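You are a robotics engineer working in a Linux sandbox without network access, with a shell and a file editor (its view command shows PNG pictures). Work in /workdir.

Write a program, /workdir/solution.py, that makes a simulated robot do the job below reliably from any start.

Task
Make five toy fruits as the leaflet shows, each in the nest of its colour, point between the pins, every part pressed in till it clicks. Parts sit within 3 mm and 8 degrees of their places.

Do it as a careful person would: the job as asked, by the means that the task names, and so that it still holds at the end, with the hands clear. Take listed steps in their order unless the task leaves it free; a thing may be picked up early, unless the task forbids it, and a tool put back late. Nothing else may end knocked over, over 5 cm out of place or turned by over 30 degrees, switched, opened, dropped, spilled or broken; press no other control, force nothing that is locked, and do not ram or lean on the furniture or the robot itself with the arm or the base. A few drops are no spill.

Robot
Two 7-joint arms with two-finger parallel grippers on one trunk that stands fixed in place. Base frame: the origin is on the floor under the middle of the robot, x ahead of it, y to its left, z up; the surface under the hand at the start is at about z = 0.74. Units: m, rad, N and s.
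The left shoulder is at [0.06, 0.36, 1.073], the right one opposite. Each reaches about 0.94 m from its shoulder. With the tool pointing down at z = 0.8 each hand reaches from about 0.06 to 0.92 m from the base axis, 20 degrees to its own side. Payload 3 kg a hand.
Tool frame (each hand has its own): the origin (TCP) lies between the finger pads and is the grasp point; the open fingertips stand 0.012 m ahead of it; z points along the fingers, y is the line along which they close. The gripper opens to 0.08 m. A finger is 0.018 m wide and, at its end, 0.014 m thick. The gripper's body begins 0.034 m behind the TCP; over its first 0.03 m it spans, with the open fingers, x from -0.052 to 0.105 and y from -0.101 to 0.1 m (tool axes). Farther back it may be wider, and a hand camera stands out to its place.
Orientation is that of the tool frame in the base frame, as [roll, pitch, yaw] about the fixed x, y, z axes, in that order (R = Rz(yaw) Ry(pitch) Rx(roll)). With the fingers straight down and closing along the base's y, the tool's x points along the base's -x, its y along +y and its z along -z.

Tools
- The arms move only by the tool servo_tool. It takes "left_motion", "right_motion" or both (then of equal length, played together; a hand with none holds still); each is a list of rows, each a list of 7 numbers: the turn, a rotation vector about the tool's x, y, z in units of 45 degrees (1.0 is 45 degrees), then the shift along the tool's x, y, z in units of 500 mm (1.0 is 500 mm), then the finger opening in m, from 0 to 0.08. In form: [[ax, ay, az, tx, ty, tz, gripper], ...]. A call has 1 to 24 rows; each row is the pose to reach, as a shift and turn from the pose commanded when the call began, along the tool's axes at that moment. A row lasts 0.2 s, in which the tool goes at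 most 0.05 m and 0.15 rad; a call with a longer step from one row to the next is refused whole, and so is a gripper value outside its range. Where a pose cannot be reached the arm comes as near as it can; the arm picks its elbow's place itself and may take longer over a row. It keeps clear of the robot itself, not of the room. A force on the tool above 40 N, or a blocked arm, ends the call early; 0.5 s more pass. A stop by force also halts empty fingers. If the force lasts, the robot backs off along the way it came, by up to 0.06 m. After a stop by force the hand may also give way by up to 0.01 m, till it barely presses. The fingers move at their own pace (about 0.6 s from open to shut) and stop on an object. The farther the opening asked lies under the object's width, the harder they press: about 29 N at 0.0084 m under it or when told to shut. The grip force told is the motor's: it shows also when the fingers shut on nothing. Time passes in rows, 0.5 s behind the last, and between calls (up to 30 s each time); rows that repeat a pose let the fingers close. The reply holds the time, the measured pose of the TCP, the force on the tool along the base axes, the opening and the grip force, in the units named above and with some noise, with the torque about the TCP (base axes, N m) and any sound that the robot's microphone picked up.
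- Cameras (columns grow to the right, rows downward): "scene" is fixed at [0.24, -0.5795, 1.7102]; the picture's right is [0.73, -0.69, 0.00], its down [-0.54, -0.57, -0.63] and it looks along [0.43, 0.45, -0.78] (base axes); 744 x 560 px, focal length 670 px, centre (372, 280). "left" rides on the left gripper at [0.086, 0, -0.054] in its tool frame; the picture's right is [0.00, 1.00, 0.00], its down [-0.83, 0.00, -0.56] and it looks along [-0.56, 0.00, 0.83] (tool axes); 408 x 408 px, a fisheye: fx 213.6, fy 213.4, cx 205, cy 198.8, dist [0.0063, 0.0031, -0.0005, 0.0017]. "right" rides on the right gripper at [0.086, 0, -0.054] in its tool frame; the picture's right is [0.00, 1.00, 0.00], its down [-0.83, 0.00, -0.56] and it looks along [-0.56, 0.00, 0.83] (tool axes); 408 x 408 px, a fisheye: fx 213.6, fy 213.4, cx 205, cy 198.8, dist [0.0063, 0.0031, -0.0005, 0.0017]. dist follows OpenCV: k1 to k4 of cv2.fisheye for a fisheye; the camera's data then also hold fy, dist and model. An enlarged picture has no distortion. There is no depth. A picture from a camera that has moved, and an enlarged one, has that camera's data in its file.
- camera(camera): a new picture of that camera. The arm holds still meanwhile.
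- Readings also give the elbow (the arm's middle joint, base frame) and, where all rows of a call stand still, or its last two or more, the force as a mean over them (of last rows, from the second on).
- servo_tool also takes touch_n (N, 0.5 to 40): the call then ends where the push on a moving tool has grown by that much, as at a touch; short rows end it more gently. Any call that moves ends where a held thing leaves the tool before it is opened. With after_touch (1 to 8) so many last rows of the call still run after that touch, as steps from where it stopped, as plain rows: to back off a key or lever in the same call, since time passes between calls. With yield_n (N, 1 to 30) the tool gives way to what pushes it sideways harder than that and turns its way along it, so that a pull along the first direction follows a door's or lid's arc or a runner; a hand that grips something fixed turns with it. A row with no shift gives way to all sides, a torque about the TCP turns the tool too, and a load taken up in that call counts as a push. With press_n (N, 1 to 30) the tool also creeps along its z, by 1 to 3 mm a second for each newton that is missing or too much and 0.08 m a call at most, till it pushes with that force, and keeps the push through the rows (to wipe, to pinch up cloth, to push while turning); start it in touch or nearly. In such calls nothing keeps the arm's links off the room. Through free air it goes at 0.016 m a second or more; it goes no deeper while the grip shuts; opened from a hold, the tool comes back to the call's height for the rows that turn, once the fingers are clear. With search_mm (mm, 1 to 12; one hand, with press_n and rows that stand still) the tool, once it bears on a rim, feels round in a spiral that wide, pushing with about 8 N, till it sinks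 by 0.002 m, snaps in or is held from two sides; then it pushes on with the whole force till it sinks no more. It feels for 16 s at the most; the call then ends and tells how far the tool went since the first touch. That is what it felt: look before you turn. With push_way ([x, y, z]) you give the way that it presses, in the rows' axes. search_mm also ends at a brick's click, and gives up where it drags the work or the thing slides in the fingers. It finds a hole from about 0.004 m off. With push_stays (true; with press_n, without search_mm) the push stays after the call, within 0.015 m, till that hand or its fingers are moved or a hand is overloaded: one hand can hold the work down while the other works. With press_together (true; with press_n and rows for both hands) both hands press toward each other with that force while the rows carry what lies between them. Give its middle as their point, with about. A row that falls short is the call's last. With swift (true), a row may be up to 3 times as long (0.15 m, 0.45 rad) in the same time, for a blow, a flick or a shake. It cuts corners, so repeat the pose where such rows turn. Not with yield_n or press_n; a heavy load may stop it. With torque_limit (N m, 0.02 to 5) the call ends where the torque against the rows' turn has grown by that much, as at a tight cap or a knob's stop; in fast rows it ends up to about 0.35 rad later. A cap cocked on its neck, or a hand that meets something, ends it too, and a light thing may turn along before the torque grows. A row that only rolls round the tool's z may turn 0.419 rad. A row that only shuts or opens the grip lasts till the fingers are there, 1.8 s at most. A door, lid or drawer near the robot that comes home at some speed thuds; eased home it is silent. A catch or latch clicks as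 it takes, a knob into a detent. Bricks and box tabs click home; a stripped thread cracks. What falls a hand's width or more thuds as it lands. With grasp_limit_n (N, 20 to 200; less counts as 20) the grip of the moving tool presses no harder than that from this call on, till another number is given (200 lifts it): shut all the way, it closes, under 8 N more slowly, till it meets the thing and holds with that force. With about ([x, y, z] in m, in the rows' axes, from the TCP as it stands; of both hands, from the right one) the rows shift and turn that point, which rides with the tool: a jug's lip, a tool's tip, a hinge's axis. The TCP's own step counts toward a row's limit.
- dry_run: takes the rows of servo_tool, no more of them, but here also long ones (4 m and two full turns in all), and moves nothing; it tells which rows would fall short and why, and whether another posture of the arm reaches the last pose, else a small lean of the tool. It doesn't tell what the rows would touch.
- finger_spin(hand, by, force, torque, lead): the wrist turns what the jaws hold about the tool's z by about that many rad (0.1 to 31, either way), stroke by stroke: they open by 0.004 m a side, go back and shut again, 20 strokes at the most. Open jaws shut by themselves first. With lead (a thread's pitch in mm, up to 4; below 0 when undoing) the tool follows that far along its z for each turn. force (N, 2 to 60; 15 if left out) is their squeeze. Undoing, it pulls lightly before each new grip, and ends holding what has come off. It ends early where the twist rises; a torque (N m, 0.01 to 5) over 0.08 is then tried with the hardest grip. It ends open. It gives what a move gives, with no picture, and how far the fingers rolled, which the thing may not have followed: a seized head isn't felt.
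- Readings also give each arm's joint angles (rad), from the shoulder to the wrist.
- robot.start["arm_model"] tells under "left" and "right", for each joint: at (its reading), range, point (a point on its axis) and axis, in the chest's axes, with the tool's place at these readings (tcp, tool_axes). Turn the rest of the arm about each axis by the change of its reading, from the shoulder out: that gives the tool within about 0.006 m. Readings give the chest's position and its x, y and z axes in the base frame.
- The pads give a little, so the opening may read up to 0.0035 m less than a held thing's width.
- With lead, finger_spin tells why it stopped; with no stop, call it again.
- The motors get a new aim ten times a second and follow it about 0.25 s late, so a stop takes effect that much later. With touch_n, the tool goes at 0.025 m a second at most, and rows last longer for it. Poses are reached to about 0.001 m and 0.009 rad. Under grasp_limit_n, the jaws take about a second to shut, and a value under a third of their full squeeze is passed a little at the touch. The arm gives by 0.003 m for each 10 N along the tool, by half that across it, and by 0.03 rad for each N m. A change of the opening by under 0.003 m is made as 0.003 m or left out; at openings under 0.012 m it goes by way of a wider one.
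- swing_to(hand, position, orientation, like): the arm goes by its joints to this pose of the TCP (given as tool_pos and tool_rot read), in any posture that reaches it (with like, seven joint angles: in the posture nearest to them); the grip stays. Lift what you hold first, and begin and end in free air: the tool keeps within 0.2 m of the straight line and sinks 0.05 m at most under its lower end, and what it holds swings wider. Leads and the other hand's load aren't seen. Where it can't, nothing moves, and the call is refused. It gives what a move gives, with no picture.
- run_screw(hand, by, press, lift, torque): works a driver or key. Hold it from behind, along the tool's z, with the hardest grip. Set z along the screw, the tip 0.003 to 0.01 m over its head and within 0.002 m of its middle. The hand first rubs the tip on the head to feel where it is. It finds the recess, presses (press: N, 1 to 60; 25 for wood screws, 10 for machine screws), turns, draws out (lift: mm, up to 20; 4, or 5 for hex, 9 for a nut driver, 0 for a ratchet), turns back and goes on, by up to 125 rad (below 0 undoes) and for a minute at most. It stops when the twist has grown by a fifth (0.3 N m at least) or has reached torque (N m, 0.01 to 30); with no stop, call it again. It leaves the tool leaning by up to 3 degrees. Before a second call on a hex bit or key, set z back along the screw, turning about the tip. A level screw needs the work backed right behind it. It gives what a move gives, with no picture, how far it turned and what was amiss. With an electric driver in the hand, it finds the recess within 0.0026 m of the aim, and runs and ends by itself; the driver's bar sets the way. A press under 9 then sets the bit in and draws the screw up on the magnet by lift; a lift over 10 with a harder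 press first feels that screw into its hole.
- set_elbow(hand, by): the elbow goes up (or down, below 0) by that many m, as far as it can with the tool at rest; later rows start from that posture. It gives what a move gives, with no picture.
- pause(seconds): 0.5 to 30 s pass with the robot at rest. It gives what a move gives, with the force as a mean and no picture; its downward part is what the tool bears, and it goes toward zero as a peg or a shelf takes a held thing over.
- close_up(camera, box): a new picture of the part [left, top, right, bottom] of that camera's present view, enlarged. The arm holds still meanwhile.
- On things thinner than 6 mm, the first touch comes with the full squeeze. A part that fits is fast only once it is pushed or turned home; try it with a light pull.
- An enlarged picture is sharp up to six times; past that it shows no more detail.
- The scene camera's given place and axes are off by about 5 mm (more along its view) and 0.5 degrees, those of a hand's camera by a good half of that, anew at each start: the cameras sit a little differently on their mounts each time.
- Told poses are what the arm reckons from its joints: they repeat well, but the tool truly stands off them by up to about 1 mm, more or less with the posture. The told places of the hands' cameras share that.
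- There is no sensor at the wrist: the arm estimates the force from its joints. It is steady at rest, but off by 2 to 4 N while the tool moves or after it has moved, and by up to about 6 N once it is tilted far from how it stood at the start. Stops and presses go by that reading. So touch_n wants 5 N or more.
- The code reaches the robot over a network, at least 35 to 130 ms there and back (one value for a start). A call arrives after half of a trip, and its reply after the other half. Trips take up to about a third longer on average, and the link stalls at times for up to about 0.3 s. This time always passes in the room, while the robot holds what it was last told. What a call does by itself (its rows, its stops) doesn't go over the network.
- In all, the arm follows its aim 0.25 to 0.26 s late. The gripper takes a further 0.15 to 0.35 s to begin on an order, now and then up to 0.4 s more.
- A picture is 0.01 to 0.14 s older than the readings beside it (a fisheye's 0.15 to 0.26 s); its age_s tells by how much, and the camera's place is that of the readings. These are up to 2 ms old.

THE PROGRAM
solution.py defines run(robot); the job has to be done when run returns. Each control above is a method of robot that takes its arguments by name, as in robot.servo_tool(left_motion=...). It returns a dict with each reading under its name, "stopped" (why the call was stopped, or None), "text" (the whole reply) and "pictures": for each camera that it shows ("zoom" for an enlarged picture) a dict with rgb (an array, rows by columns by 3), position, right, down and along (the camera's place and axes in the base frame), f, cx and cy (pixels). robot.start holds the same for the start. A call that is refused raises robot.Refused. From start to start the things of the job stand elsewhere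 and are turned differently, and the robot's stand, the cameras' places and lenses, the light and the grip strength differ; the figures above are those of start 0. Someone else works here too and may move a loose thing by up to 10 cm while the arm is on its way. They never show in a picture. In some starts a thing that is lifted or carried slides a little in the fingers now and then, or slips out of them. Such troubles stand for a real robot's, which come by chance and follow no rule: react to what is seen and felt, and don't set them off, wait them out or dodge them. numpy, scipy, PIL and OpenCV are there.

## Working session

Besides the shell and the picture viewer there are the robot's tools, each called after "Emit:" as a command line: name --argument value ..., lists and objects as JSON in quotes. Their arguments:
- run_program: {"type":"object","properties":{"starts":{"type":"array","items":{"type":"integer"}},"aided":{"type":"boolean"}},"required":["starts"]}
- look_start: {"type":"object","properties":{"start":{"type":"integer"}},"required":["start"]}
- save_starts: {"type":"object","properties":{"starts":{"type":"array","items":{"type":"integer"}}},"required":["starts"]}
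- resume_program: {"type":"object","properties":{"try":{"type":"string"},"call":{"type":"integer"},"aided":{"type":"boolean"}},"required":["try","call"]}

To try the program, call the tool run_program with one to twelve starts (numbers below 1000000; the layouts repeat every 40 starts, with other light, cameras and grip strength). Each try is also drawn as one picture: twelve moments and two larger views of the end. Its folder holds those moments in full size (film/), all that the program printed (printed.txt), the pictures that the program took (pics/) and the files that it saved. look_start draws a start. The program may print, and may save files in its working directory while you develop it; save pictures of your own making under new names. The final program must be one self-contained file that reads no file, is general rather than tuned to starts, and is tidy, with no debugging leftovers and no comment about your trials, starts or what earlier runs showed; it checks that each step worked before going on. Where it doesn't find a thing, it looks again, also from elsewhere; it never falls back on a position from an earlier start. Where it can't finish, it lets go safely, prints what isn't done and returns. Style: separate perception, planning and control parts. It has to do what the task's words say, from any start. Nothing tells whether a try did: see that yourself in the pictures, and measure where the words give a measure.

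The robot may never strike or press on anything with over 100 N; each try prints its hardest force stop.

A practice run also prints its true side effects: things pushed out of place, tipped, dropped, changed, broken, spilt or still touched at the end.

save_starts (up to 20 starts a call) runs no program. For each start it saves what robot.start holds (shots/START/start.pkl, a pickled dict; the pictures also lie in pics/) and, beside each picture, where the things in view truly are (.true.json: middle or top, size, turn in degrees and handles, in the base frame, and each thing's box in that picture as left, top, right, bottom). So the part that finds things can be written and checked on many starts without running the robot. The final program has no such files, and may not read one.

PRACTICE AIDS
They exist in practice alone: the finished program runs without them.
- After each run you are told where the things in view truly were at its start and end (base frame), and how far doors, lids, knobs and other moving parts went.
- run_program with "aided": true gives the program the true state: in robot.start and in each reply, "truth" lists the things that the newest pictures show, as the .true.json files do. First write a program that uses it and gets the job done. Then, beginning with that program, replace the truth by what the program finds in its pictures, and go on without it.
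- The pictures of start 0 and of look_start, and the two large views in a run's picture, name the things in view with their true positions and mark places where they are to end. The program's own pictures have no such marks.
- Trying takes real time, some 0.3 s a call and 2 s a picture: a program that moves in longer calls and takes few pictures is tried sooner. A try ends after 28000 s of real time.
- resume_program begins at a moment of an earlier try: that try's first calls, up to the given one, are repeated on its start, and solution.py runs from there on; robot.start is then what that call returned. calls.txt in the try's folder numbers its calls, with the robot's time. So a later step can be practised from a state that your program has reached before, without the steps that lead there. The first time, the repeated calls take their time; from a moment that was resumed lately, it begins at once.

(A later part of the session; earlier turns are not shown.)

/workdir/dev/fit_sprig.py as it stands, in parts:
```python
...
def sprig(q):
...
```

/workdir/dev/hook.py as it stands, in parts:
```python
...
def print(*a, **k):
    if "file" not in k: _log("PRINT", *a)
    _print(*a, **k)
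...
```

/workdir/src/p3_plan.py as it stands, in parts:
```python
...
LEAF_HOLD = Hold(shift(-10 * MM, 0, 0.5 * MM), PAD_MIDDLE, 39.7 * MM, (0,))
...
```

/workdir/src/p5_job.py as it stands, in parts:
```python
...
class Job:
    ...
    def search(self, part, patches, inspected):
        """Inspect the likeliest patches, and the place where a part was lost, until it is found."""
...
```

View /tmp/m.png

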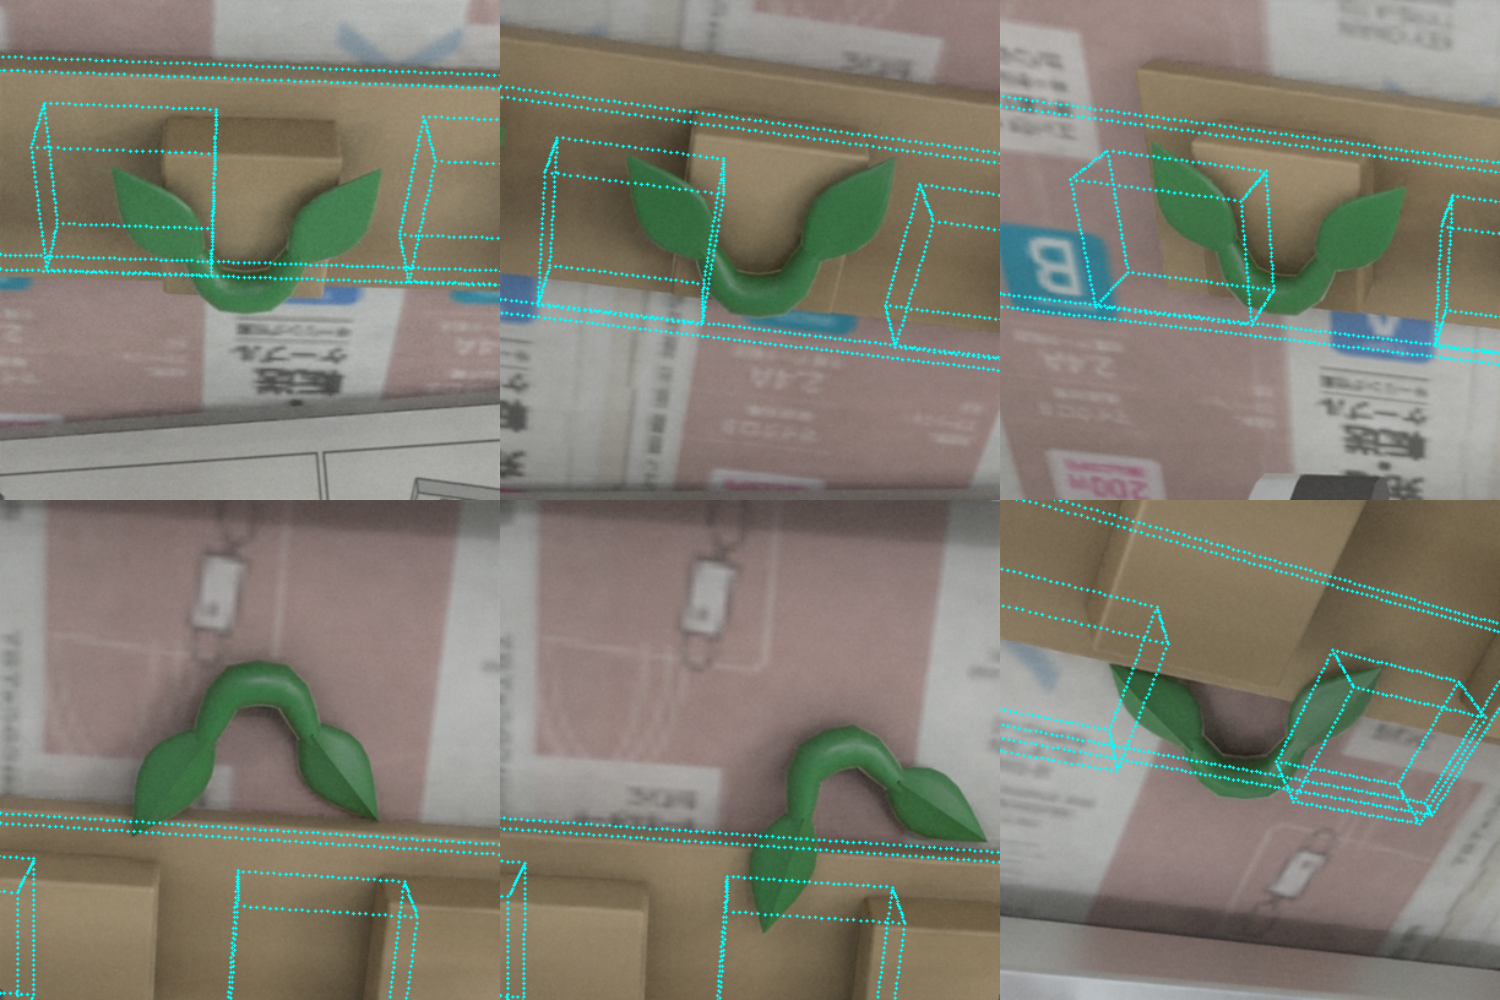

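```bash
cd /workdir && sed -i 's/    print(np.round(told.*$//' dev/restfit.py && python3 dev/restfit.py 4 26 28 -3 575 615 616 710 722 726 | tail -1
```

```text
 [ 0.  0.  0.  1.]] dict_keys(['position', 'right', 'down', 'along', 'f', 'cx', 'cy', 'age_s']) (408, 408, 3)
```

View /tmp/m.png

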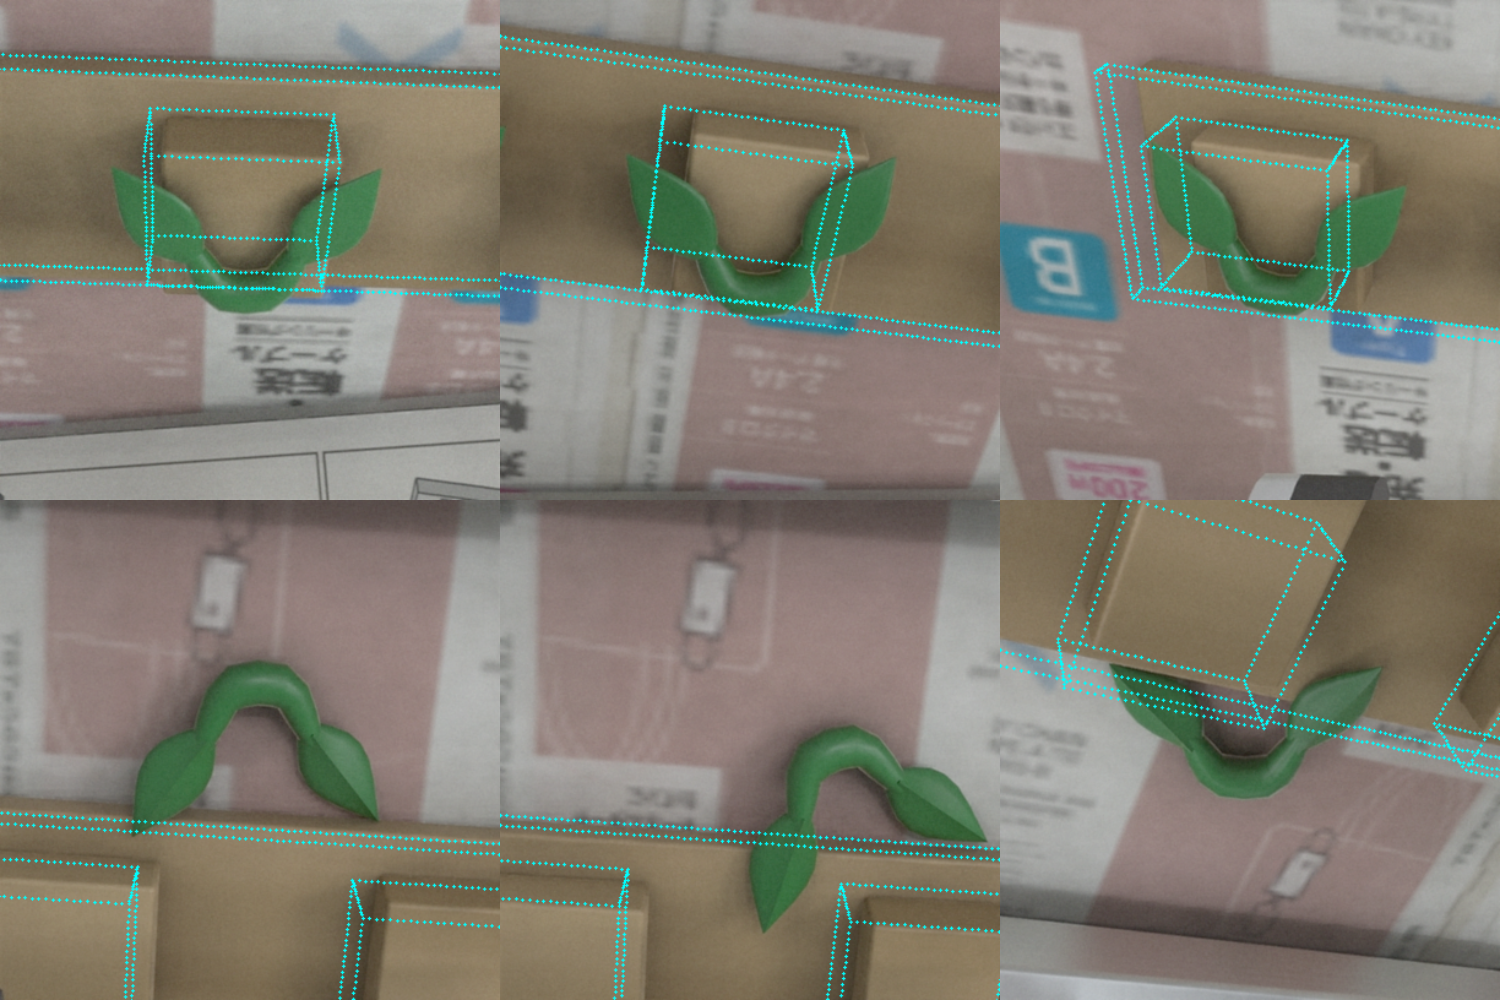

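```bash
cd /workdir && python3 - <<'E'
import glob,re,collections
import numpy as np
rows=[]
for f in sorted(glob.glob('runs/0[456][0-9]_*/log.txt')):
    L=open(f).read().splitlines()
    for i,l in enumerate(L):
        m=re.search(r'PLAN sprig.*: (\w+) LEAF_HOLD az0 p(-?\d+) (F?) -> seat',l)
        if not m: continue
        seg=[]
        for k in L[i+1:]:
            if '] advance' in k: break
            seg.append(k)
        g=[k for k in seg if ' grip d' in k]; s=[k for k in seg if ' slide d' in k]; sb=[j for j,k in enumerate(seg) if 'stand_back' in k]
        if not(g and s and sb): continue
        q=[float(re.search(r' q([\d.]+)',k)[1]) for k in seg[sb[0]:] if 'find1' in k]
        num=lambda t:[float(x) for x in re.findall(r'-?\d+\.\d*',t.split(' d[')[1])]
        rows.append((f[5:17],int(m[2]),num(g[0]),num(s[0]),q[0] if q else -1))
print(len(rows))
ok=[r for r in rows if r[4]>0.5]; bad=[r for r in rows if r[4]<=0.5]
for r in bad: print(r)
print(collections.Counter(r[1] for r in ok))
print('open',sorted(collections.Counter(round(r[3][6]*1e3,1) for r in ok).items()))
print('gripz',np.percentile([r[2][2] for r in ok],[0,10,50,90,100]),'slide',np.percentile([r[3][:6] for r in ok],[5,50,95],axis=0).round(1))
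E
```

```text
330
('044_start18/', 10, [-9.9, 0.1, 4.1, 0.1, 170.0, 0.1, 0.0371], [-1.5, -0.1, -0.8, 5.2, 18.1, 0.2, 0.0364], 0.0)
('046_start11/', 0, [-10.1, -0.6, 5.9, 0.4, -179.9, -0.1, 0.0388], [-0.4, 0.3, 1.2, 0.0, -0.0, -0.0, 0.0388], 0.23)
('048_start47/', 5, [-9.6, 0.2, 3.8, 0.1, 175.2, -0.2, 0.0383], [-1.2, 0.0, -0.9, 0.5, 0.4, -0.0, 0.0383], 0.0)
('048_start51/', 0, [-10.1, 0.3, 5.8, 0.0, 179.8, 0.1, 0.0377], [-1.1, -0.4, -0.9, -0.1, 5.1, -0.7, 0.0374], 0.0)
('067_start135', 10, [-9.6, -0.4, 1.7, -0.0, 170.0, -0.0, 0.0385], [0.2, 0.2, -0.3, 0.0, 0.0, -0.0, 0.0385], 0.0)
('067_start137', 10, [-9.8, -0.1, 1.7, 0.1, 169.8, -0.2, 0.0384], [-0.5, -0.1, 0.1, -0.4, 1.3, -1.1, 0.0384], 0.48)
('067_start160', 10, [-9.5, 0.3, 2.2, 0.2, 170.2, 0.1, 0.0381], [-0.0, -0.1, 0.4, -0.5, 2.3, 0.2, 0.0381], 0.14)
('067_start167', 10, [-9.6, 0.7, 2.2, 0.4, 169.9, -0.0, 0.0378], [0.5, -0.4, 0.3, -0.0, 0.0, 0.0, 0.0378], 0.43)
Counter({10: 107, 0: 97, 5: 53, -5: 26, 15: 16, -15: 8, -10: 8, -20: 3, -40: 2, -25: 1, -30: 1})
open [(36.8, 1), (37.6, 2), (37.7, 12), (37.8, 12), (37.9, 6), (38.0, 30), (38.1, 31), (38.2, 29), (38.3, 8), (38.4, 26), (38.5, 23), (38.6, 54), (38.7, 40), (38.8, 27), (38.9, 21)]
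gripz [ 0.5   1.51  3.6   5.7  11.5 ] slide [[-1.  -0.5 -0.3 -0.7 -0.4 -1.7]
 [-0.2 -0.1  0.3 -0.   0.   0. ]
 [ 0.6  0.5  1.2  0.1  0.9  0.4]]
```

```bash
cd /workdir; ls; wc -l src/*; cat src/p0*.py src/p1*.py
```

```text
build.sh
dev
log.txt
pics
runs
shots
solution.py
src
src_v2
src_v3
src_v4
src_v5
src_v6
start0
   90 src/p0_head.py
   87 src/p1_models.py
  419 src/p2_vision.py
  588 src/p3_plan.py
  177 src/p4_control.py
  495 src/p5_job.py
 1856 total
"""Assemble five toy fruits (back shell, leaf sprig, face shell) in the nests of a jig.

Perception fits shape models to the pictures of the hand cameras, planning chooses arms and
grasps, and control moves the hands. The job at the end of the file puts them together: a
part counts as fitted once it has been seen on its seat and heard to click.

Poses are 4 x 4 matrices in the base frame; lengths are in m, angles in degrees.
"""
import copy
import itertools
from collections import Counter
from dataclasses import dataclass, field

import cv2
import numpy as np
from scipy.ndimage import gaussian_filter1d
from scipy.optimize import linear_sum_assignment
from scipy.signal import lfilter
from scipy.spatial import cKDTree
from scipy.spatial.transform import Rotation

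MM = 0.001


# ---------------------------------------------------------------------------------------
# Geometry
# ---------------------------------------------------------------------------------------

def rigid(position=(0, 0, 0), rotation=np.eye(3)):
    pose = np.eye(4)
    pose[:3, :3], pose[:3, 3] = rotation, position
    return pose


def shift(x=0.0, y=0.0, z=0.0):
    return rigid((x, y, z))


def turn(axis, degrees):
    return rigid(rotation=Rotation.from_euler(axis, degrees, degrees=True).as_matrix())


def twist(six):
    """The pose for a shift in mm followed by a rotation vector in degrees."""
    return rigid(six[:3] * MM, cv2.Rodrigues(np.radians(six[3:]))[0])


def inverse(pose):
    return rigid(-pose[:3, 3] @ pose[:3, :3], pose[:3, :3].T)


def transform(pose, points):
    return points @ pose[:3, :3].T + pose[:3, 3]


def rotation_vector(pose):
    return Rotation.from_matrix(pose[:3, :3]).as_rotvec(degrees=True)


def distance(a, b):
    return np.linalg.norm(a[:3, 3] - b[:3, 3])


def angle(a, b):
    return np.linalg.norm(rotation_vector(inverse(a) @ b))


def heading(pose):
    return np.degrees(np.arctan2(pose[1, 0], pose[0, 0]))


def lean(pose):
    """How far the pose's z axis is off the upward vertical."""
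    return np.degrees(np.arccos(np.clip(pose[2, 2], -1, 1)))


def tool_lean(tool):
    return 180 - lean(tool)


def lies_level(tool):
    return tool_lean(tool) > 65


def unit(vectors):
    return vectors / (np.linalg.norm(vectors, axis=-1, keepdims=True) + 1e-12)


def grid(*axes):
    return np.stack(np.meshgrid(*axes, indexing="ij"), -1).reshape(-1, len(axes))


# ---------------------------------------------------------------------------------------
# Shapes of the parts, the jig and the hand
#
# A part's frame has x toward the fruit's point and z up as the part lies in the finished
# fruit. A shell's origin is the middle of its round rim; a sprig's lies between its stems.
# ---------------------------------------------------------------------------------------

SHELL_RADIUS = 17.1 * MM
TABLE_Z = 0.74
LABEL_Z = TABLE_Z + 12 * MM
PART_Z = TABLE_Z + 20 * MM
WORK_X, WORK_Y = (0.3, 1.0), (-0.7, 0.5)
LEAFLET_SIZE, LEAFLET_LEAN = (0.42, 0.3), 28.5
NEST_PITCH = 62 * MM
NEST_FROM_LABEL = shift(44.5 * MM, 0, 18 * MM)
SEAT_ON_BACK = {"sprig": shift(-20 * MM, 0, 1 * MM), "face": shift(0, 0, 1.3 * MM)}

HAND_DOWN = turn("y", 180)
CAMERA_MOUNT = shift(0.086, 0, -0.054) @ turn("y", -34.2) @ turn("z", 90)
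FINGERTIP, PAD_MIDDLE = 12 * MM, 3 * MM


def shell_points(hollow_up):
    """Surface points of a half shell: a sphere drawn out to a point, with two notches."""
    def profile(azimuth):
        cone = np.arccos(17 / 23.8)
        flank = 17 / np.cos(np.clip(cone - np.abs(azimuth), 0, None))
        return np.minimum(flank, 23.2)

    along, around = grid(np.radians(np.arange(0, 180.1, 0.75)),
                         np.radians(np.arange(0, 180.1, 1.0))).T
    rim = np.c_[np.cos(along), np.sin(along)] * profile(along)[:, None]
    points = np.c_[rim[:, 0], rim[:, 1] * np.cos(around), rim[:, 1] * np.sin(around)]
    edge = points[points[:, 2] < 1e-6]
    rings = [edge * (1 - inset / 17) for inset in np.linspace(0, 2, 7)]
    if hollow_up:
        points[:, 2] = np.minimum(points[:, 2], 15.7)
        rings += [edge * (1 - inset / 17) - [0, 0, lip]
                  for inset, lip in grid([0.8, 1.4, 2.0], [0.4, 0.8])]
    else:
        groove = 0.64 * np.exp(-(points[:, 1] / 1.9) ** 2) * np.clip(points[:, 2] / 5, 0, 1)
        points *= (1 - groove / 17)[:, None]
    points = np.vstack([points] + rings)

    sin, cos = np.sin(np.radians(24)), np.cos(np.radians(24))
    across = np.abs(points[:, 1]) * cos + points[:, 0] * sin
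    depth = np.maximum(points[:, 2], 0) + 1e-3
    widen = np.maximum(3.4 / np.hypot(across, depth) - 1, 0) * (points[:, 0] < 0)
    points += widen[:, None] * np.c_[across * sin, across * cos * np.sign(points[:, 1]),
                                     depth * (points[:, 2] >= 0)]
    return points * [1, 1, -1 if hollow_up else 1] * SHELL_RADIUS / 17


def sprig_points():
    """Surface points of a sprig: a U-shaped stalk with a leaf at each end."""
    knots = np.array([[9.43, 0, 3.3], [9.09, 3.03, 3.22], [6.98, 5.59, 2.71], [1.79, 7.88, 2.01]])
    x, y, radius = (np.interp(np.linspace(0, 3, 60), range(4), k) for k in knots.T)
    tangent = unit(gaussian_filter1d(np.c_[x, y], 5, axis=0, order=1, mode="nearest"))
    tangent[0] = 0, 1
    ring = np.linspace(0, 2 * np.pi, 100, endpoint=False)[:, None]
    stalk = np.stack([x + radius * tangent[:, 1] * np.cos(ring),
                      y - radius * tangent[:, 0] * np.cos(ring), radius * np.sin(ring)], -1)

    t = np.linspace(0, 1, 90)
    width = np.interp(t, np.linspace(0, 1, 8), [1.89, 3.8, 5.07, 5.46, 4.9, 3.57, 1.9, 0.15])
    root, tip = np.r_[knots[3, :2], 0], np.array([-14.33, 19.82, -0.29])
    side = unit(np.cross(tip - root, [0, 0, 1]))
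    leaf = root + t[:, None] * (tip - root) + (width * np.cos(ring))[..., None] * side
    leaf[..., 2] += 5.4 * t * (1 - t) + 1.46 * np.sqrt(width / 5) * np.sin(ring)
    half = np.vstack([stalk.reshape(-1, 3), leaf.reshape(-1, 3)])
    return np.vstack([half, half * [1, -1, 1]]) * MM


def finger_clouds(opening):
    """Corner points of each finger in the tool's frame, with a margin."""
    tip = grid([-0.010, 0.010], [-0.002, 0.015], [-0.007, 0.013])
    root = grid([-0.013, 0.013], [0.015, 0.03], [-0.034])
    corners = np.vstack([tip, root]) + [0, opening / 2, 0]
    return [corners, corners * [1, -1, 1]]


def thin_out(points, spacing):
    """One point for each cell of a grid: the one that lies farthest out."""
    points = points[np.argsort(-np.linalg.norm(points, axis=1))]
    return points[np.unique(np.round(points / spacing), axis=0, return_index=True)[1]]
```

```bash
cd /workdir; cat src/p3*.py
```

```text
# ---------------------------------------------------------------------------------------
# Planning
# ---------------------------------------------------------------------------------------

KINDS = ("back", "sprig", "face")


@dataclass(eq=False)
class Part:
    """A shell or a sprig, with what is known of it."""
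    kind: str
    colour: str
    pose: np.ndarray = None         # where it was last seen or left
    missing: bool = True            # has to be looked for
    stray: bool = False             # has to be looked at from several sides
    hidden: bool = False            # lies as expected, though a single picture did not show that
    pressed: bool = False           # has been pressed since it was last laid down
    seated: bool = False
    failed: list = field(default_factory=list)      # grasps that did not get hold of it
    shoves: list = field(default_factory=list)      # ways in which it would not be pushed

    def __str__(self):
        return "sprig" if self.kind == "sprig" else f"{self.colour} {self.kind} shell"

    def cloud(self):
        return transform(self.pose, SHAPES[self.kind].sparse)


@dataclass(eq=False)
class Nest:
    colour: str
    offset: float                   # to the left of the jig's middle
    parts: dict                     # those that have clicked home, by kind

    def add(self, part, seat):
        part.pose, part.seated, part.stray, part.pressed = seat, True, False, False
        self.parts[part.kind] = part

    def remove_top(self):
        _, part = self.parts.popitem()
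        part.seated = False
        return part


@dataclass
class Slab:
    """A flat, rectangular thing on the table; a tray's rim stands higher than its floor."""
    pose: np.ndarray
    size: tuple
    floor: float
    rim: float

    def covers(self, point):
        return np.all(np.abs(transform(inverse(self.pose), point)[:2]) < np.array(self.size) / 2)

    def cloud(self):
        xs, ys = (np.linspace(-0.5, 0.5, int(length / 0.004)) * length for length in self.size)
        rim = np.vstack([grid(xs, ys[[0, -1]], [self.rim]), grid(xs[[0, -1]], ys, [self.rim])])
        return transform(self.pose, np.vstack([rim, grid(xs[::3], ys[::3], [self.floor - 3 * MM])]))


def slab_under(kind, poses):
    """The tray, rest or board on which the five parts of a kind are laid out."""
    middle, sides, yaw = cv2.minAreaRect(np.float32([pose[:2, 3] / MM for pose in poses]))
    pose = shift(middle[0] * MM, middle[1] * MM, TABLE_Z) @ turn("z", yaw + 90 * (sides[0] < sides[1]))
    return Slab(pose, *HOLDER_SLABS[kind])


class World:
    """What is known of the table and the things on it."""

    def __init__(self):
        self.jig = None
        self.leaflet = None
        self.nests = []
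        self.layout = []            # kinds and poses of the parts as they were laid out
        self.holders = []           # the slabs on which they lay
        self.parts = [Part(kind, colour) for colour in FRUIT_COLOURS for kind in ("back", "face")]
        self.parts += [Part("sprig", "leaf") for _ in FRUIT_COLOURS]

    def loose(self, colour):
        return [part for part in self.parts if part.colour == colour and not part.seated]

    def placed(self, without=()):
        """The parts whose places are known."""
        return [part for part in self.parts if not part.missing and part not in without]

    def joints(self):
        return sum(len(nest.parts) for nest in self.nests)

    def steps(self):
        """The steps that can be taken now, in the leaflet's order: one whole fruit, then the
        other four kind by kind."""
        return [(kind, nest) for batch in (self.nests[:1], self.nests[1:])
                for stage, kind in enumerate(KINDS) for nest in batch if len(nest.parts) == stage]

    def note_layout(self):
        """Remember where the holders stand, and order the parts from left to right."""
        self.layout = [(part.kind, part.pose) for part in self.placed()]
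        for kind in KINDS:
            poses = [part.pose for part in self.placed() if part.kind == kind]
            if len(poses) == len(FRUIT_COLOURS):
                self.holders.append(slab_under(kind, poses))
        self.parts.sort(key=lambda part: np.inf if part.missing else -part.pose[1, 3])

    def part_for(self, kind, nest):
        alike = [part for part in self.parts if part.kind == kind and part.colour in ("leaf", nest.colour)]
        return alike[self.nests.index(nest) if kind == "sprig" else 0]

    def label(self, nest):
        return self.jig @ shift(y=nest.offset)

    def seat(self, kind, nest):
        """Where a part belongs; one that goes on the back shell halves that shell's turn in the nest."""
        in_nest = self.label(nest) @ NEST_FROM_LABEL
        if kind == "back":
            return in_nest
        back = nest.parts["back"].pose
        return back @ SEAT_ON_BACK[kind] @ turn("z", heading(inverse(back) @ in_nest) / 2)

    def on_its_back(self, face, pose, within):
        """Whether a face shell at pose lies on its back shell, against which its rim doesn't show."""
        return any(other.colour == face.colour and distance(other.pose @ SEAT_ON_BACK["face"], pose) < within
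                   for other in self.placed([face]))

    def intruders(self, part, seat):
        """Other loose parts that lie on a part's seat or right beside it."""
        return [other for other in self.placed([part])
                if not other.seated and distance(other.pose, seat) < 0.045]

    def slabs(self):
        plate = [] if self.jig is None else [Slab(self.jig @ shift(0.04, 0, -0.012), *JIG_SLAB)]
        return self.holders + plate

    def floor(self, point):
        """Height of the table or of the slab under a point."""
        return TABLE_Z + max((slab.floor for slab in self.slabs() if slab.covers(point)), default=0)

    def lookalikes(self, colour, parts, margin):
        """Point clouds of what could be mistaken for a part of a colour: labels, prints, given parts."""
        clouds = [transform(self.label(nest), LABEL_CORNERS * MM)
                  for nest in self.nests if nest.colour == colour]
        clouds += [part.cloud() for part in parts if part.colour == colour]
        clouds = [cloud + margin * unit(cloud - cloud.mean(0)) for cloud in clouds]
        if self.leaflet is not None:
            prints = LEAFLET_POINTS[LEAFLET_POINTS[:, 2] > 0.03]
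            clouds.append(transform(self.leaflet @ turn("y", LEAFLET_LEAN), prints))
        return clouds

    def assign(self, colour, sightings):
        """Match what was seen of a colour with its loose parts; those that have moved are strays."""
        parts = self.loose(colour)
        costs = np.array([[0.08 * (part.kind != kind) - 0.01 * fit.quality
                           + (0.1 if part.pose is None else min(distance(part.pose, fit.pose), 0.1))
                           for kind, fit in sightings] for part in parts])
        matches = dict(zip(*linear_sum_assignment(costs.reshape(len(parts), len(sightings)))))
        for index, part in enumerate(parts):
            if index not in matches:
                part.missing = True
                continue
            kind, fit = sightings[matches[index]]
            pose = fit.pose if part.kind == kind else fit.pose @ turn("x", 180)
            if part.missing or distance(part.pose, pose) > 8 * MM or angle(part.pose, pose) > 20:
                part.stray = part.pose is not None or part.kind != kind or fit.quality < GOOD_FIT
                part.pose, part.missing = pose, False

    def obstacles(self, without=()):
        """A point cloud of everything that the hand should not touch, the table apart."""
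        clouds = [thing.cloud() for thing in self.placed(without) + self.slabs()]
        clouds += [transform(pose, HOLDER_POINTS[kind]) for kind, pose in self.layout]
        if self.jig is not None:
            clouds.append(transform(self.jig, JIG_POINTS))
        if self.leaflet is not None:
            clouds.append(transform(self.leaflet @ turn("y", LEAFLET_LEAN), LEAFLET_POINTS))
        return np.vstack(clouds + [np.zeros((1, 3))])


def jig_points():
    """Points on the nests, their pins and the lugs that hold the plate down."""
    ring = np.radians(np.arange(0, 360, 15))
    nest = np.vstack([np.c_[17 * np.cos(ring), 17 * np.sin(ring), np.full(len(ring), -9)],
                      grid([19.6], [-10.5, 10.5], [-2])]) * MM
    lugs = grid(np.linspace(32, 56, 5), [-178, -168, 168, 178], [-7]) * MM
    return np.vstack([transform(shift(y=y) @ NEST_FROM_LABEL, nest) for y in LABEL_OFFSETS] + [lugs])


JIG_POINTS = jig_points()
JIG_SLAB = (0.098, 0.318), 0.012, 0.012
HOLDER_SLABS = {"back": ((0.21, 0.15), 0.004, 0.014), "sprig": ((0.3, 0.044), 0.008, 0.008),
                "face": ((0.208, 0.138), 0.009, 0.009)}
HOLDER_POINTS = {"back": np.zeros((0, 3)), "face": grid([0], [0], [0, 0.006, 0.012]),
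                 "sprig": grid([-0.016, -0.003, 0.01], [-0.014, 0, 0.014], [-0.004])}
LEAFLET_POINTS = grid([-0.005], np.linspace(-0.56, 0.56, 25) * LEAFLET_SIZE[0],
                      np.linspace(0, LEAFLET_SIZE[1], 16))


def hand_boxes(opening):
    """Fingers, body, camera and wrist as boxes (pose, half sizes) in the tool's frame."""
    boxes = [(shift(0, 0, -0.067), (0.030, 0.104, 0.036)),
             (shift(-0.038, 0, -0.075), (0.017, 0.025, 0.032)),
             (CAMERA_MOUNT @ shift(z=-0.014), (0.025, 0.025, 0.018)),
             (shift(0, 0, -0.2), (0.055, 0.055, 0.11))]
    for side in (-1, 1):
        boxes += [(shift(0, side * (opening / 2 + 0.007), 0.003), (0.0085, 0.007, 0.009)),
                  (shift(0, side * (opening / 2 + 0.011), -0.007) @ turn("x", side * 27)
                   @ shift(z=-0.012), (0.0105, 0.0045, 0.014))]
    return boxes


def clearance(tool, opening, obstacles):
    """The least gap between the hand and the obstacles or the table."""
    gaps = []
    for pose, half in hand_boxes(opening):
        pose = tool @ pose
        outside = np.abs(transform(inverse(pose), obstacles)) - half
        gaps.append(np.min(np.linalg.norm(np.maximum(outside, 0), axis=1)
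                           + np.minimum(outside.max(1), 0)))
        gaps.append(pose[2, 3] - np.abs(pose[2, :3]) @ half - TABLE_Z + 3 * MM)
    return min(gaps)


class Arm:
    """The reach of one arm and the range of its last joint, from the robot's own model."""

    def __init__(self, start, side):
        model = start["arm_model"][side]
        chest = rigid(start["chest position"], np.array(start["chest axes"]).T)
        joints = transform(chest, np.array(model["point"]))
        tool = chest @ rigid(model["tcp"], np.array(model["tool_axes"]).T)
        self.side = side
        self.shoulder = joints[1]
        self.length = np.linalg.norm(joints[3] - joints[1]) + np.linalg.norm(joints[5] - joints[3])
        wrist = transform(inverse(tool), joints[5])
        self.wrist_aside, self.wrist_back = np.hypot(*wrist[:2]), wrist[2]
        sense = np.sign(model["axis"][6][2])
        self.middle_yaw = (heading(tool @ HAND_DOWN) - self.bearing(tool)
                           + sense * np.degrees(np.mean(model["range"][6]) - model["at"][6]))
        self.yaw_range = np.degrees(np.ptp(model["range"][6])) / 2 - 10

    def bearing(self, tool):
        x, y, _ = tool[:3, 3] - self.shoulder
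        return np.degrees(np.arctan2(y, x))

    def easiest_yaw(self, tool):
        """The middle of the wrist's range; a tool that lies nearly level is turned by the forearm."""
        return 0 if lies_level(tool) else self.bearing(tool) + self.middle_yaw

    def yaw(self, tool):
        """The tool's turn about the vertical, unwound the way the wrist has to make it."""
        x, y, z, w = Rotation.from_matrix((tool @ HAND_DOWN)[:3, :3]).as_quat()
        middle = self.easiest_yaw(tool)
        return middle + (np.degrees(2 * np.arctan2(z, w)) - middle + 180) % 360 - 180

    def reserve(self, tool):
        """How much farther the arm could stretch; below 0 if it cannot take the pose."""
        if abs(self.yaw(tool) - self.easiest_yaw(tool)) > self.yaw_range:
            return -1.0
        x, y, z = transform(inverse(tool), self.shoulder)
        return self.length - np.hypot(np.hypot(x, y) - self.wrist_aside, z - self.wrist_back)

    def between(self, start, end):
        """Poses from start to end, a row apart, easing in and out."""
        yaws = self.yaw(start), self.yaw(end)
        first, last = (turn("z", -yaw) @ pose for yaw, pose in zip(yaws, (start, end)))
        swing = rotation_vector(inverse(first) @ last)
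        rows = max(distance(start, end) / 0.03, (abs(yaws[1] - yaws[0]) + np.linalg.norm(swing)) / 5.4)
        shares = np.linspace(0, 1, int(rows) + 2)[1:]
        return [rigid(start[:3, 3] + s * (end - start)[:3, 3],
                      (turn("z", yaws[0] + s * (yaws[1] - yaws[0])) @ first
                       @ twist(np.r_[0, 0, 0, s * swing]))[:3, :3])
                for s in shares ** 2 * (3 - 2 * shares)]


TRAVEL_Z = TABLE_Z + 0.09
LOOK_DISTANCE = 0.058


def look_pose(tool, point):
    """The tool, turned as given, stood back so that its camera sees a point past the fingers."""
    return rigid(point, tool[:3, :3]) @ shift(z=-LOOK_DISTANCE)


def plan_looks(arm, point, obstacles):
    """Up to three poses that show a point from different sides, and how good a set they are."""
    bearing = arm.bearing(rigid(point))
    options = []
    for yaw, tilt in grid(np.arange(-140, 141, 20), [0, 15, 30, 45]):
        tool = turn("z", bearing) @ turn("y", -tilt) @ turn("z", yaw) @ HAND_DOWN
        tool = look_pose(tool, point) @ shift(z=-0.015)
        sight = unit((tool @ CAMERA_MOUNT)[:3, 3] - point)
        if sight[2] > 0.5 and arm.reserve(tool) > 5 * MM and clearance(tool, 0.08, obstacles) > 0.012:
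            options.append((tool, sight, 0.002 * (tilt + 0.5 * abs(yaw))))
    best = (-np.inf, [])
    for chosen in itertools.combinations(options, min(3, len(options))):
        tools, sights, costs = zip(*chosen) if chosen else ((), (), ())
        apart = min((np.linalg.norm(a - b) for a, b in itertools.combinations(sights, 2)), default=-1)
        if min(apart, 0.7) - sum(costs) > best[0]:
            best = (min(apart, 0.7) - sum(costs), sorted(tools, key=arm.yaw))
    return best


def route(arm, start, end, opening, obstacles):
    """Corners of a way over the things on the table, drawn back from whatever is in the way."""
    if distance(start, end) < 0.02 and angle(start, end) < 15:
        return [end]
    best = (-np.inf, None)
    for back, extra in sorted(itertools.product((0, 0.05, 0.1, 0.2), (0, 0.03, 0.07)), key=sum):
        over = [shift(z=max(0, TRAVEL_Z + extra - pose[2, 3])) @ pose for pose in (start, end)]
        corners = [start, over[0], shift(-back) @ over[0], shift(-back) @ over[1], over[1], end]
        corners = [b for a, b in zip(corners, corners[1:]) if not np.allclose(a, b)]
        poses = [pose for a, b in zip([start] + corners, corners) for pose in arm.between(a, b)
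                 if min(distance(pose, start), distance(pose, end)) > 0.015
                 or min(angle(pose, start), angle(pose, end)) > 10]
        gap = min((min(clearance(pose, opening, obstacles), 3 * arm.reserve(pose) + 0.01)
                   for pose in poses), default=1)
        if gap > 0.012:
            return corners
        best = max(best, (gap, corners), key=lambda entry: entry[0])
    return best[1]


@dataclass(frozen=True, eq=False)
class Hold:
    """A way to grip a part: across its width, the pads bearing on a line through a point."""
    point: np.ndarray
    depth: float                    # where that line lies along the fingers, from the TCP
    width: float
    azimuths: tuple                 # turns about the part's z at which the pads still fit


def point_hold(azimuth):
    """A hold between the point of a shell and its round side."""
    x, y, _ = transform(turn("z", -azimuth), np.array([23.2 * MM, 0, 0]))
    width = SHELL_RADIUS + abs(y)
    return Hold(shift(x / 2, y - np.sign(y) * width / 2), 6.5 * MM, width, (azimuth,))


SHELL_AZIMUTHS = (0, -12, 12, -22, 22, -42, 42)
DEEP_HOLD = Hold(shift(), 6.5 * MM, 2 * SHELL_RADIUS, SHELL_AZIMUTHS)
TIP_HOLD = Hold(shift(z=MM), 10 * MM, 2 * SHELL_RADIUS, SHELL_AZIMUTHS)
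LEAF_HOLD = Hold(shift(-10 * MM, 0, 0.5 * MM), PAD_MIDDLE, 39.7 * MM, (0,))
ROOT_HOLD = Hold(shift(0.5 * MM, 0, 0.5 * MM), PAD_MIDDLE, 39 * MM, (0,))
FORK_HOLD = Hold(shift(0, 2 * MM), PAD_MIDDLE, 22 * MM, (-90,))
# Holds that only serve to fetch a part out of a tight spot.
POINT_HOLDS = [point_hold(azimuth) for azimuth in (-66, 66, 90)]
SINGLE_LEAF_HOLDS = [Hold(shift(-15.8 * MM, side * 7.4 * MM, 0.5 * MM), PAD_MIDDLE, 11 * MM, (-36.5 * side,))
                     for side in (-1, 1)]
# The giver's hold and azimuth, and the taker's, whose fingers pass each other in a handover.
HANDOVERS = {(DEEP_HOLD, 42): (DEEP_HOLD, -42), (DEEP_HOLD, -42): (DEEP_HOLD, 42),
             (LEAF_HOLD, 0): (FORK_HOLD, -90), (ROOT_HOLD, 0): (FORK_HOLD, -90),
             (FORK_HOLD, -90): (LEAF_HOLD, 0)}


@dataclass(frozen=True)
class Grasp:
    """A hold as one hand takes it; the angles turn the tool from straight above the part."""
    side: str
    hold: Hold
    azimuth: float
    pitch: float
    flipped: bool
    roll: float = 0.0               # levels the fingers on a part that lies aslant

    def tool(self, pose, floor=0.0):
        """The tool's pose on a part that lies at pose, with the fingertips clear of the floor."""
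        tool = (pose @ turn("z", self.azimuth) @ self.hold.point @ turn("x", self.roll)
                @ turn("y", self.pitch) @ turn("z", 180 * self.flipped) @ HAND_DOWN
                @ shift(z=-self.hold.depth))
        shallowest = FINGERTIP - 0.5 * MM - self.hold.depth
        return tool @ shift(z=-np.clip(floor + 0.7 * MM - self.lowest(tool), 0, shallowest))

    def lowest(self, tool):
        """The height of the lowest corner of the open fingertips."""
        half = self.hold.width / 2 + 0.015
        return tool[2, 3] + tool[2, 2] * FINGERTIP - np.abs(tool[2, :2]) @ [0.008, half]

    def resemblance(self, other):
        if self.hold is not other.hold or abs(self.azimuth - other.azimuth) > 15:
            return 0
        posture = (self.side, self.flipped) == (other.side, other.flipped)
        return 1 + (posture and abs(self.pitch - other.pitch) < 8)


@dataclass
class Transfer:
    """One pick and the place to which the part is then taken."""
    grasp: Grasp
    target: str                     # "seat", "table" or "other hand"
    goal: np.ndarray                # of the part
    cost: float


def reach_cost(arm, tool):
    reserve = arm.reserve(tool)
    return np.inf if reserve < 2 * MM else max(0, 0.02 - reserve) / MM * 2.5


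def best_opening(tool, width, obstacles):
    """The opening that shares the room fairly between a part and its neighbours, and that room."""
    openings = width + np.array([9, 7, 5, 3.5]) * MM
    rooms = [min((opening - width) / 2, clearance(tool, opening, obstacles)) for opening in openings]
    return openings[np.argmax(rooms)], max(rooms)


def crowding_cost(tool, width, obstacles):
    """How tight the room is for the hand, at a part and where it stands to look at it."""
    gap = min(clearance(tool, width + 4 * MM, obstacles),
              clearance(tool @ shift(z=-LOOK_DISTANCE), 0.06, obstacles))
    return np.inf if gap < -4 * MM else max(0, 2.5 * MM - gap) / MM * 15


def free_place(world, part):
    """A place on the bare table in front of the jig."""
    others = [pose for _, pose in world.layout] + [other.pose for other in world.placed([part])]
    places = [world.jig @ shift(x, y) for x, y in grid([-0.1, -0.14, -0.18], np.linspace(-0.1, 0.2, 7))]
    return min(places, key=lambda place: abs(place[1, 3]) + 0.5 * distance(place, world.jig)
               + 10 * max(0, 0.13 - min((distance(place, pose) for pose in others), default=1)))


def rest_poses(world, part):
    """Poses in which a part can lie on the bare table, either way up, with their costs."""
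    place = free_place(world, part)
    rests = []
    for yaw, roll in grid(np.arange(-150, 181, 30), [0, 180]):
        pose = place @ turn("z", yaw) @ turn("x", roll)
        pose[2, 3] += TABLE_Z - transform(pose, SHAPES[part.kind].coarse)[:, 2].min()
        rests.append((abs(yaw) / 6 + roll, pose))
    return rests


def laying_cost(arm, tool):
    return reach_cost(arm, tool) + 0.2 * tool_lean(tool) if tool_lean(tool) < 55 else np.inf


def plan_rest(world, arm, part, grip):
    """The pose in which a held part is best laid on the table."""
    options = [(cost + laying_cost(arm, pose @ inverse(grip)), pose) for cost, pose in rest_poses(world, part)
               if clearance(pose @ inverse(grip), 0.05, np.zeros((1, 3))) > -5 * MM]
    upright_hand = rigid(free_place(world, part)[:3, 3], (HAND_DOWN @ grip)[:3, :3])
    return min(options + [(1000, upright_hand)], key=lambda entry: entry[0])[1]


def plan_handover(world, arms, part, grasp):
    """The other hand's grasp on a held part, from its far side, and the part's pose as they meet."""
    side = next(side for side in arms if side != grasp.side)
    hold, azimuth = HANDOVERS.get((grasp.hold, grasp.azimuth), (FORK_HOLD, -90))
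    pitch = 0 if abs(grasp.pitch) > 90 else 180
    place = shift(free_place(world, part)[0, 3], 0, TABLE_Z + 0.15)
    facing = turn("x", pitch - 90 * np.sign(arms[side].shoulder[1]))
    options = []
    for roll, flipped in itertools.product(range(5, 360, 10), (False, True)):
        taker, meeting = Grasp(side, hold, azimuth, pitch, flipped), place @ facing @ turn("z", roll)
        cameras = [each.tool(meeting)[:3, 0] @ unit(np.array([-1, 0, 1])) for each in (grasp, taker)]
        options.append((min(cameras), taker, meeting))
    return max(options, key=lambda entry: entry[0])[1:]


def grasps(arms, part, floor):
    """Every grasp that comes at a part from above."""
    if part.kind == "sprig":
        lies_flat = (part.pose @ LEAF_HOLD.point)[2, 3] < floor + 7 * MM
        holds = [ROOT_HOLD if lies_flat else LEAF_HOLD] + SINGLE_LEAF_HOLDS
    else:
        holds = [DEEP_HOLD] + POINT_HOLDS + [TIP_HOLD] * (part.kind == "face")
    for hold, azimuth in ((hold, azimuth) for hold in holds for azimuth in hold.azimuths):
        frame = part.pose @ turn("z", azimuth)
        slant = np.degrees(np.arcsin(frame[2, 1])) * np.sign(frame[2, 2])
        rolls = [0.0] + [-np.clip(slant, -15, 15)] * int(abs(slant) > 4)
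        for roll, pitch in itertools.product(rolls, range(-180, 180, 5)):
            if lean(frame @ turn("x", roll) @ turn("y", pitch)) < 53:
                for side, flipped in itertools.product(arms, (False, True)):
                    yield Grasp(side, hold, azimuth, pitch, flipped, roll)


def picking_cost(arm, part, grasp, tool, floor):
    """How risky a grasp is: upright, level fingers that stay off the floor are best."""
    sunk = (floor - grasp.lowest(tool)) / MM
    cost = reach_cost(arm, tool) + 0.4 * tool_lean(tool) + 0.3 * abs(grasp.azimuth) + 2 * abs(grasp.roll)
    cost += 60 * abs(tool[2, 1]) + (25 * max(0, sunk - 0.5) if sunk < 2.5 else np.inf)
    if grasp.hold is LEAF_HOLD:
        # A leaf's thin edge can wedge itself into a pad unless it lies aslant on it.
        cost += 1.5 * np.clip(10 - grasp.pitch, 0, 10)
    if grasp.hold is ROOT_HOLD:
        # Flat leaves are caught by the pads' lower corners: the fingers point toward the stalk.
        cost += 200 * abs(tool[:2, 2] @ unit(part.pose[:2, 0]) - 0.31)
    return cost


def plan_transfer(world, arms, part, nest, active):
    """The cheapest next move for a part: to its seat, to the table for a new grip, or to the other
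    hand, which turns it over."""
    floor = min(world.floor(part.pose[:3, 3]), part.cloud()[:, 2].min())
    seat = world.seat(part.kind, nest)
    rests = rest_poses(world, part)
    rested = distance(part.pose, rests[0][1]) < 0.04
    options = []
    for grasp in grasps(arms, part, floor):
        arm = arms[grasp.side]
        pick = grasp.tool(part.pose, floor)
        cost = (picking_cost(arm, part, grasp, pick, floor) + 4 * (grasp.side != active)
                + 25 * sum(map(grasp.resemblance, part.failed)))
        if cost == np.inf:
            continue
        from_part = inverse(part.pose) @ pick
        covers_back = part.kind == "face" and grasp.hold is DEEP_HOLD
        if abs(grasp.azimuth) < 25 and abs(grasp.pitch) <= 40 and not (covers_back or grasp.roll):
            tool = seat @ from_part
            seating = reach_cost(arm, tool) + 0.8 * tool_lean(tool) + 12 * grasp.flipped
            options.append((Transfer(grasp, "seat", seat, cost + seating), pick))
        if abs(grasp.pitch) >= 155 and (grasp.hold, grasp.azimuth) in HANDOVERS:
            options.append((Transfer(grasp, "other hand", None, cost + 120), pick))
        for rest_cost, pose in rests:
            if pose[2, :3] @ from_part[:3, 2] < -0.55:
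                idle = rested and abs(lean(pose) - lean(part.pose)) < 20
                resting = rest_cost + laying_cost(arm, pose @ from_part) + (200 if idle else 45)
                options.append((Transfer(grasp, "table", pose, cost + resting), pick))

    beneath = list(nest.parts.values())
    at_pick = world.obstacles([part] + (beneath if lies_near(part, seat) else []))
    at_goal = world.obstacles([part] + beneath)
    best, least, crowding = None, np.inf, {}
    for option, pick in sorted(options, key=lambda entry: entry[0].cost):
        if option.cost >= least:
            break
        width = option.grasp.hold.width
        if option.grasp not in crowding:
            crowding[option.grasp] = crowding_cost(pick, width, at_pick)
        option.cost += crowding[option.grasp]
        if option.cost < least and option.goal is not None:
            option.cost += crowding_cost(option.goal @ inverse(part.pose) @ pick, width, at_goal)
        if option.cost < least:
            best, least = option, option.cost
    return best


def ways_out(cloud, obstacles):
    """Yield the straight slides that give a part more room: bearing, steps and the room gained."""
    walls = cKDTree(obstacles[obstacles[:, 2] > cloud[:, 2].min() + 2 * MM, :2])
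    for bearing in range(0, 360, 15):
        steps = np.linspace(0, 0.1, 11)[:, None] * turn("z", bearing)[:3, 0]
        rooms = np.array([min(walls.query((cloud + step)[:, :2])[0].min(), 0.02) for step in steps])
        passable = np.cumprod((rooms > 2 * MM) | (np.arange(11) < 2))
        last = np.argmax(rooms * passable)
        if rooms[last] * passable[last] > rooms[0] + 5 * MM:
            yield bearing, steps[:last + 1], rooms[last] - rooms[0]


def plan_push(world, arms, part):
    """A stroke with shut fingers that shoves a part into the open: the arm's side and the tool's
    first and last pose. None if there is no such stroke, or if the part sits on its holder."""
    if any(kind != "back" and distance(part.pose, pose) < 4 * MM for kind, pose in world.layout):
        return None
    cloud, obstacles = part.cloud(), world.obstacles([part])
    middle, top = cloud.mean(0), cloud[:, 2].max()
    best = (-np.inf, None)
    for (bearing, steps, gain), yaw in itertools.product(ways_out(cloud, obstacles), (0, 180)):
        way = unit(steps[-1])
        if any(way @ tried > 0.8 for tried in part.shoves):
            continue
        x, y, _ = middle + way * (np.min((cloud - middle) @ way) - 0.013)
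        for z in np.arange(world.floor(middle) + 2 * MM, top - 4 * MM, 2 * MM):
            start = shift(x, y, z + FINGERTIP) @ turn("z", bearing + yaw) @ HAND_DOWN
            stroke = [start] + [rigid(step + 4 * MM * way) @ start for step in steps]
            if all(clearance(tool, 0, obstacles) > 1.5 * MM for tool in stroke):
                for side, arm in arms.items():
                    cost = max(reach_cost(arm, tool) for tool in stroke) + 0.01 * abs(arm.yaw(start))
                    merit = (gain + min(top - z, 0.01)) / MM - len(steps) - cost
                    best = max(best, (merit, (side, start, stroke[-1])), key=lambda entry: entry[0])
                break
    return best[1]


def agree(pose, other):
    return distance(pose, other) < 3 * MM and angle(pose, other) < 6


def lies_near(part, seat):
    return distance(part.pose, seat) < 6 * MM and angle(part.pose, seat) < 20


def lies_in_place(part, seat, clicked):
    """Whether a part lies on its seat so well that a push will take it home, or that it may stay."""
    off = inverse(seat) @ part.pose
    x, y, z = off[:3, 3] / MM
    return (np.hypot(x, y) < (3 if clicked else 2.2) and -2.5 < z < 4 and lean(off) < 7
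            and abs(heading(off)) < (7 if clicked else 3.5))
```

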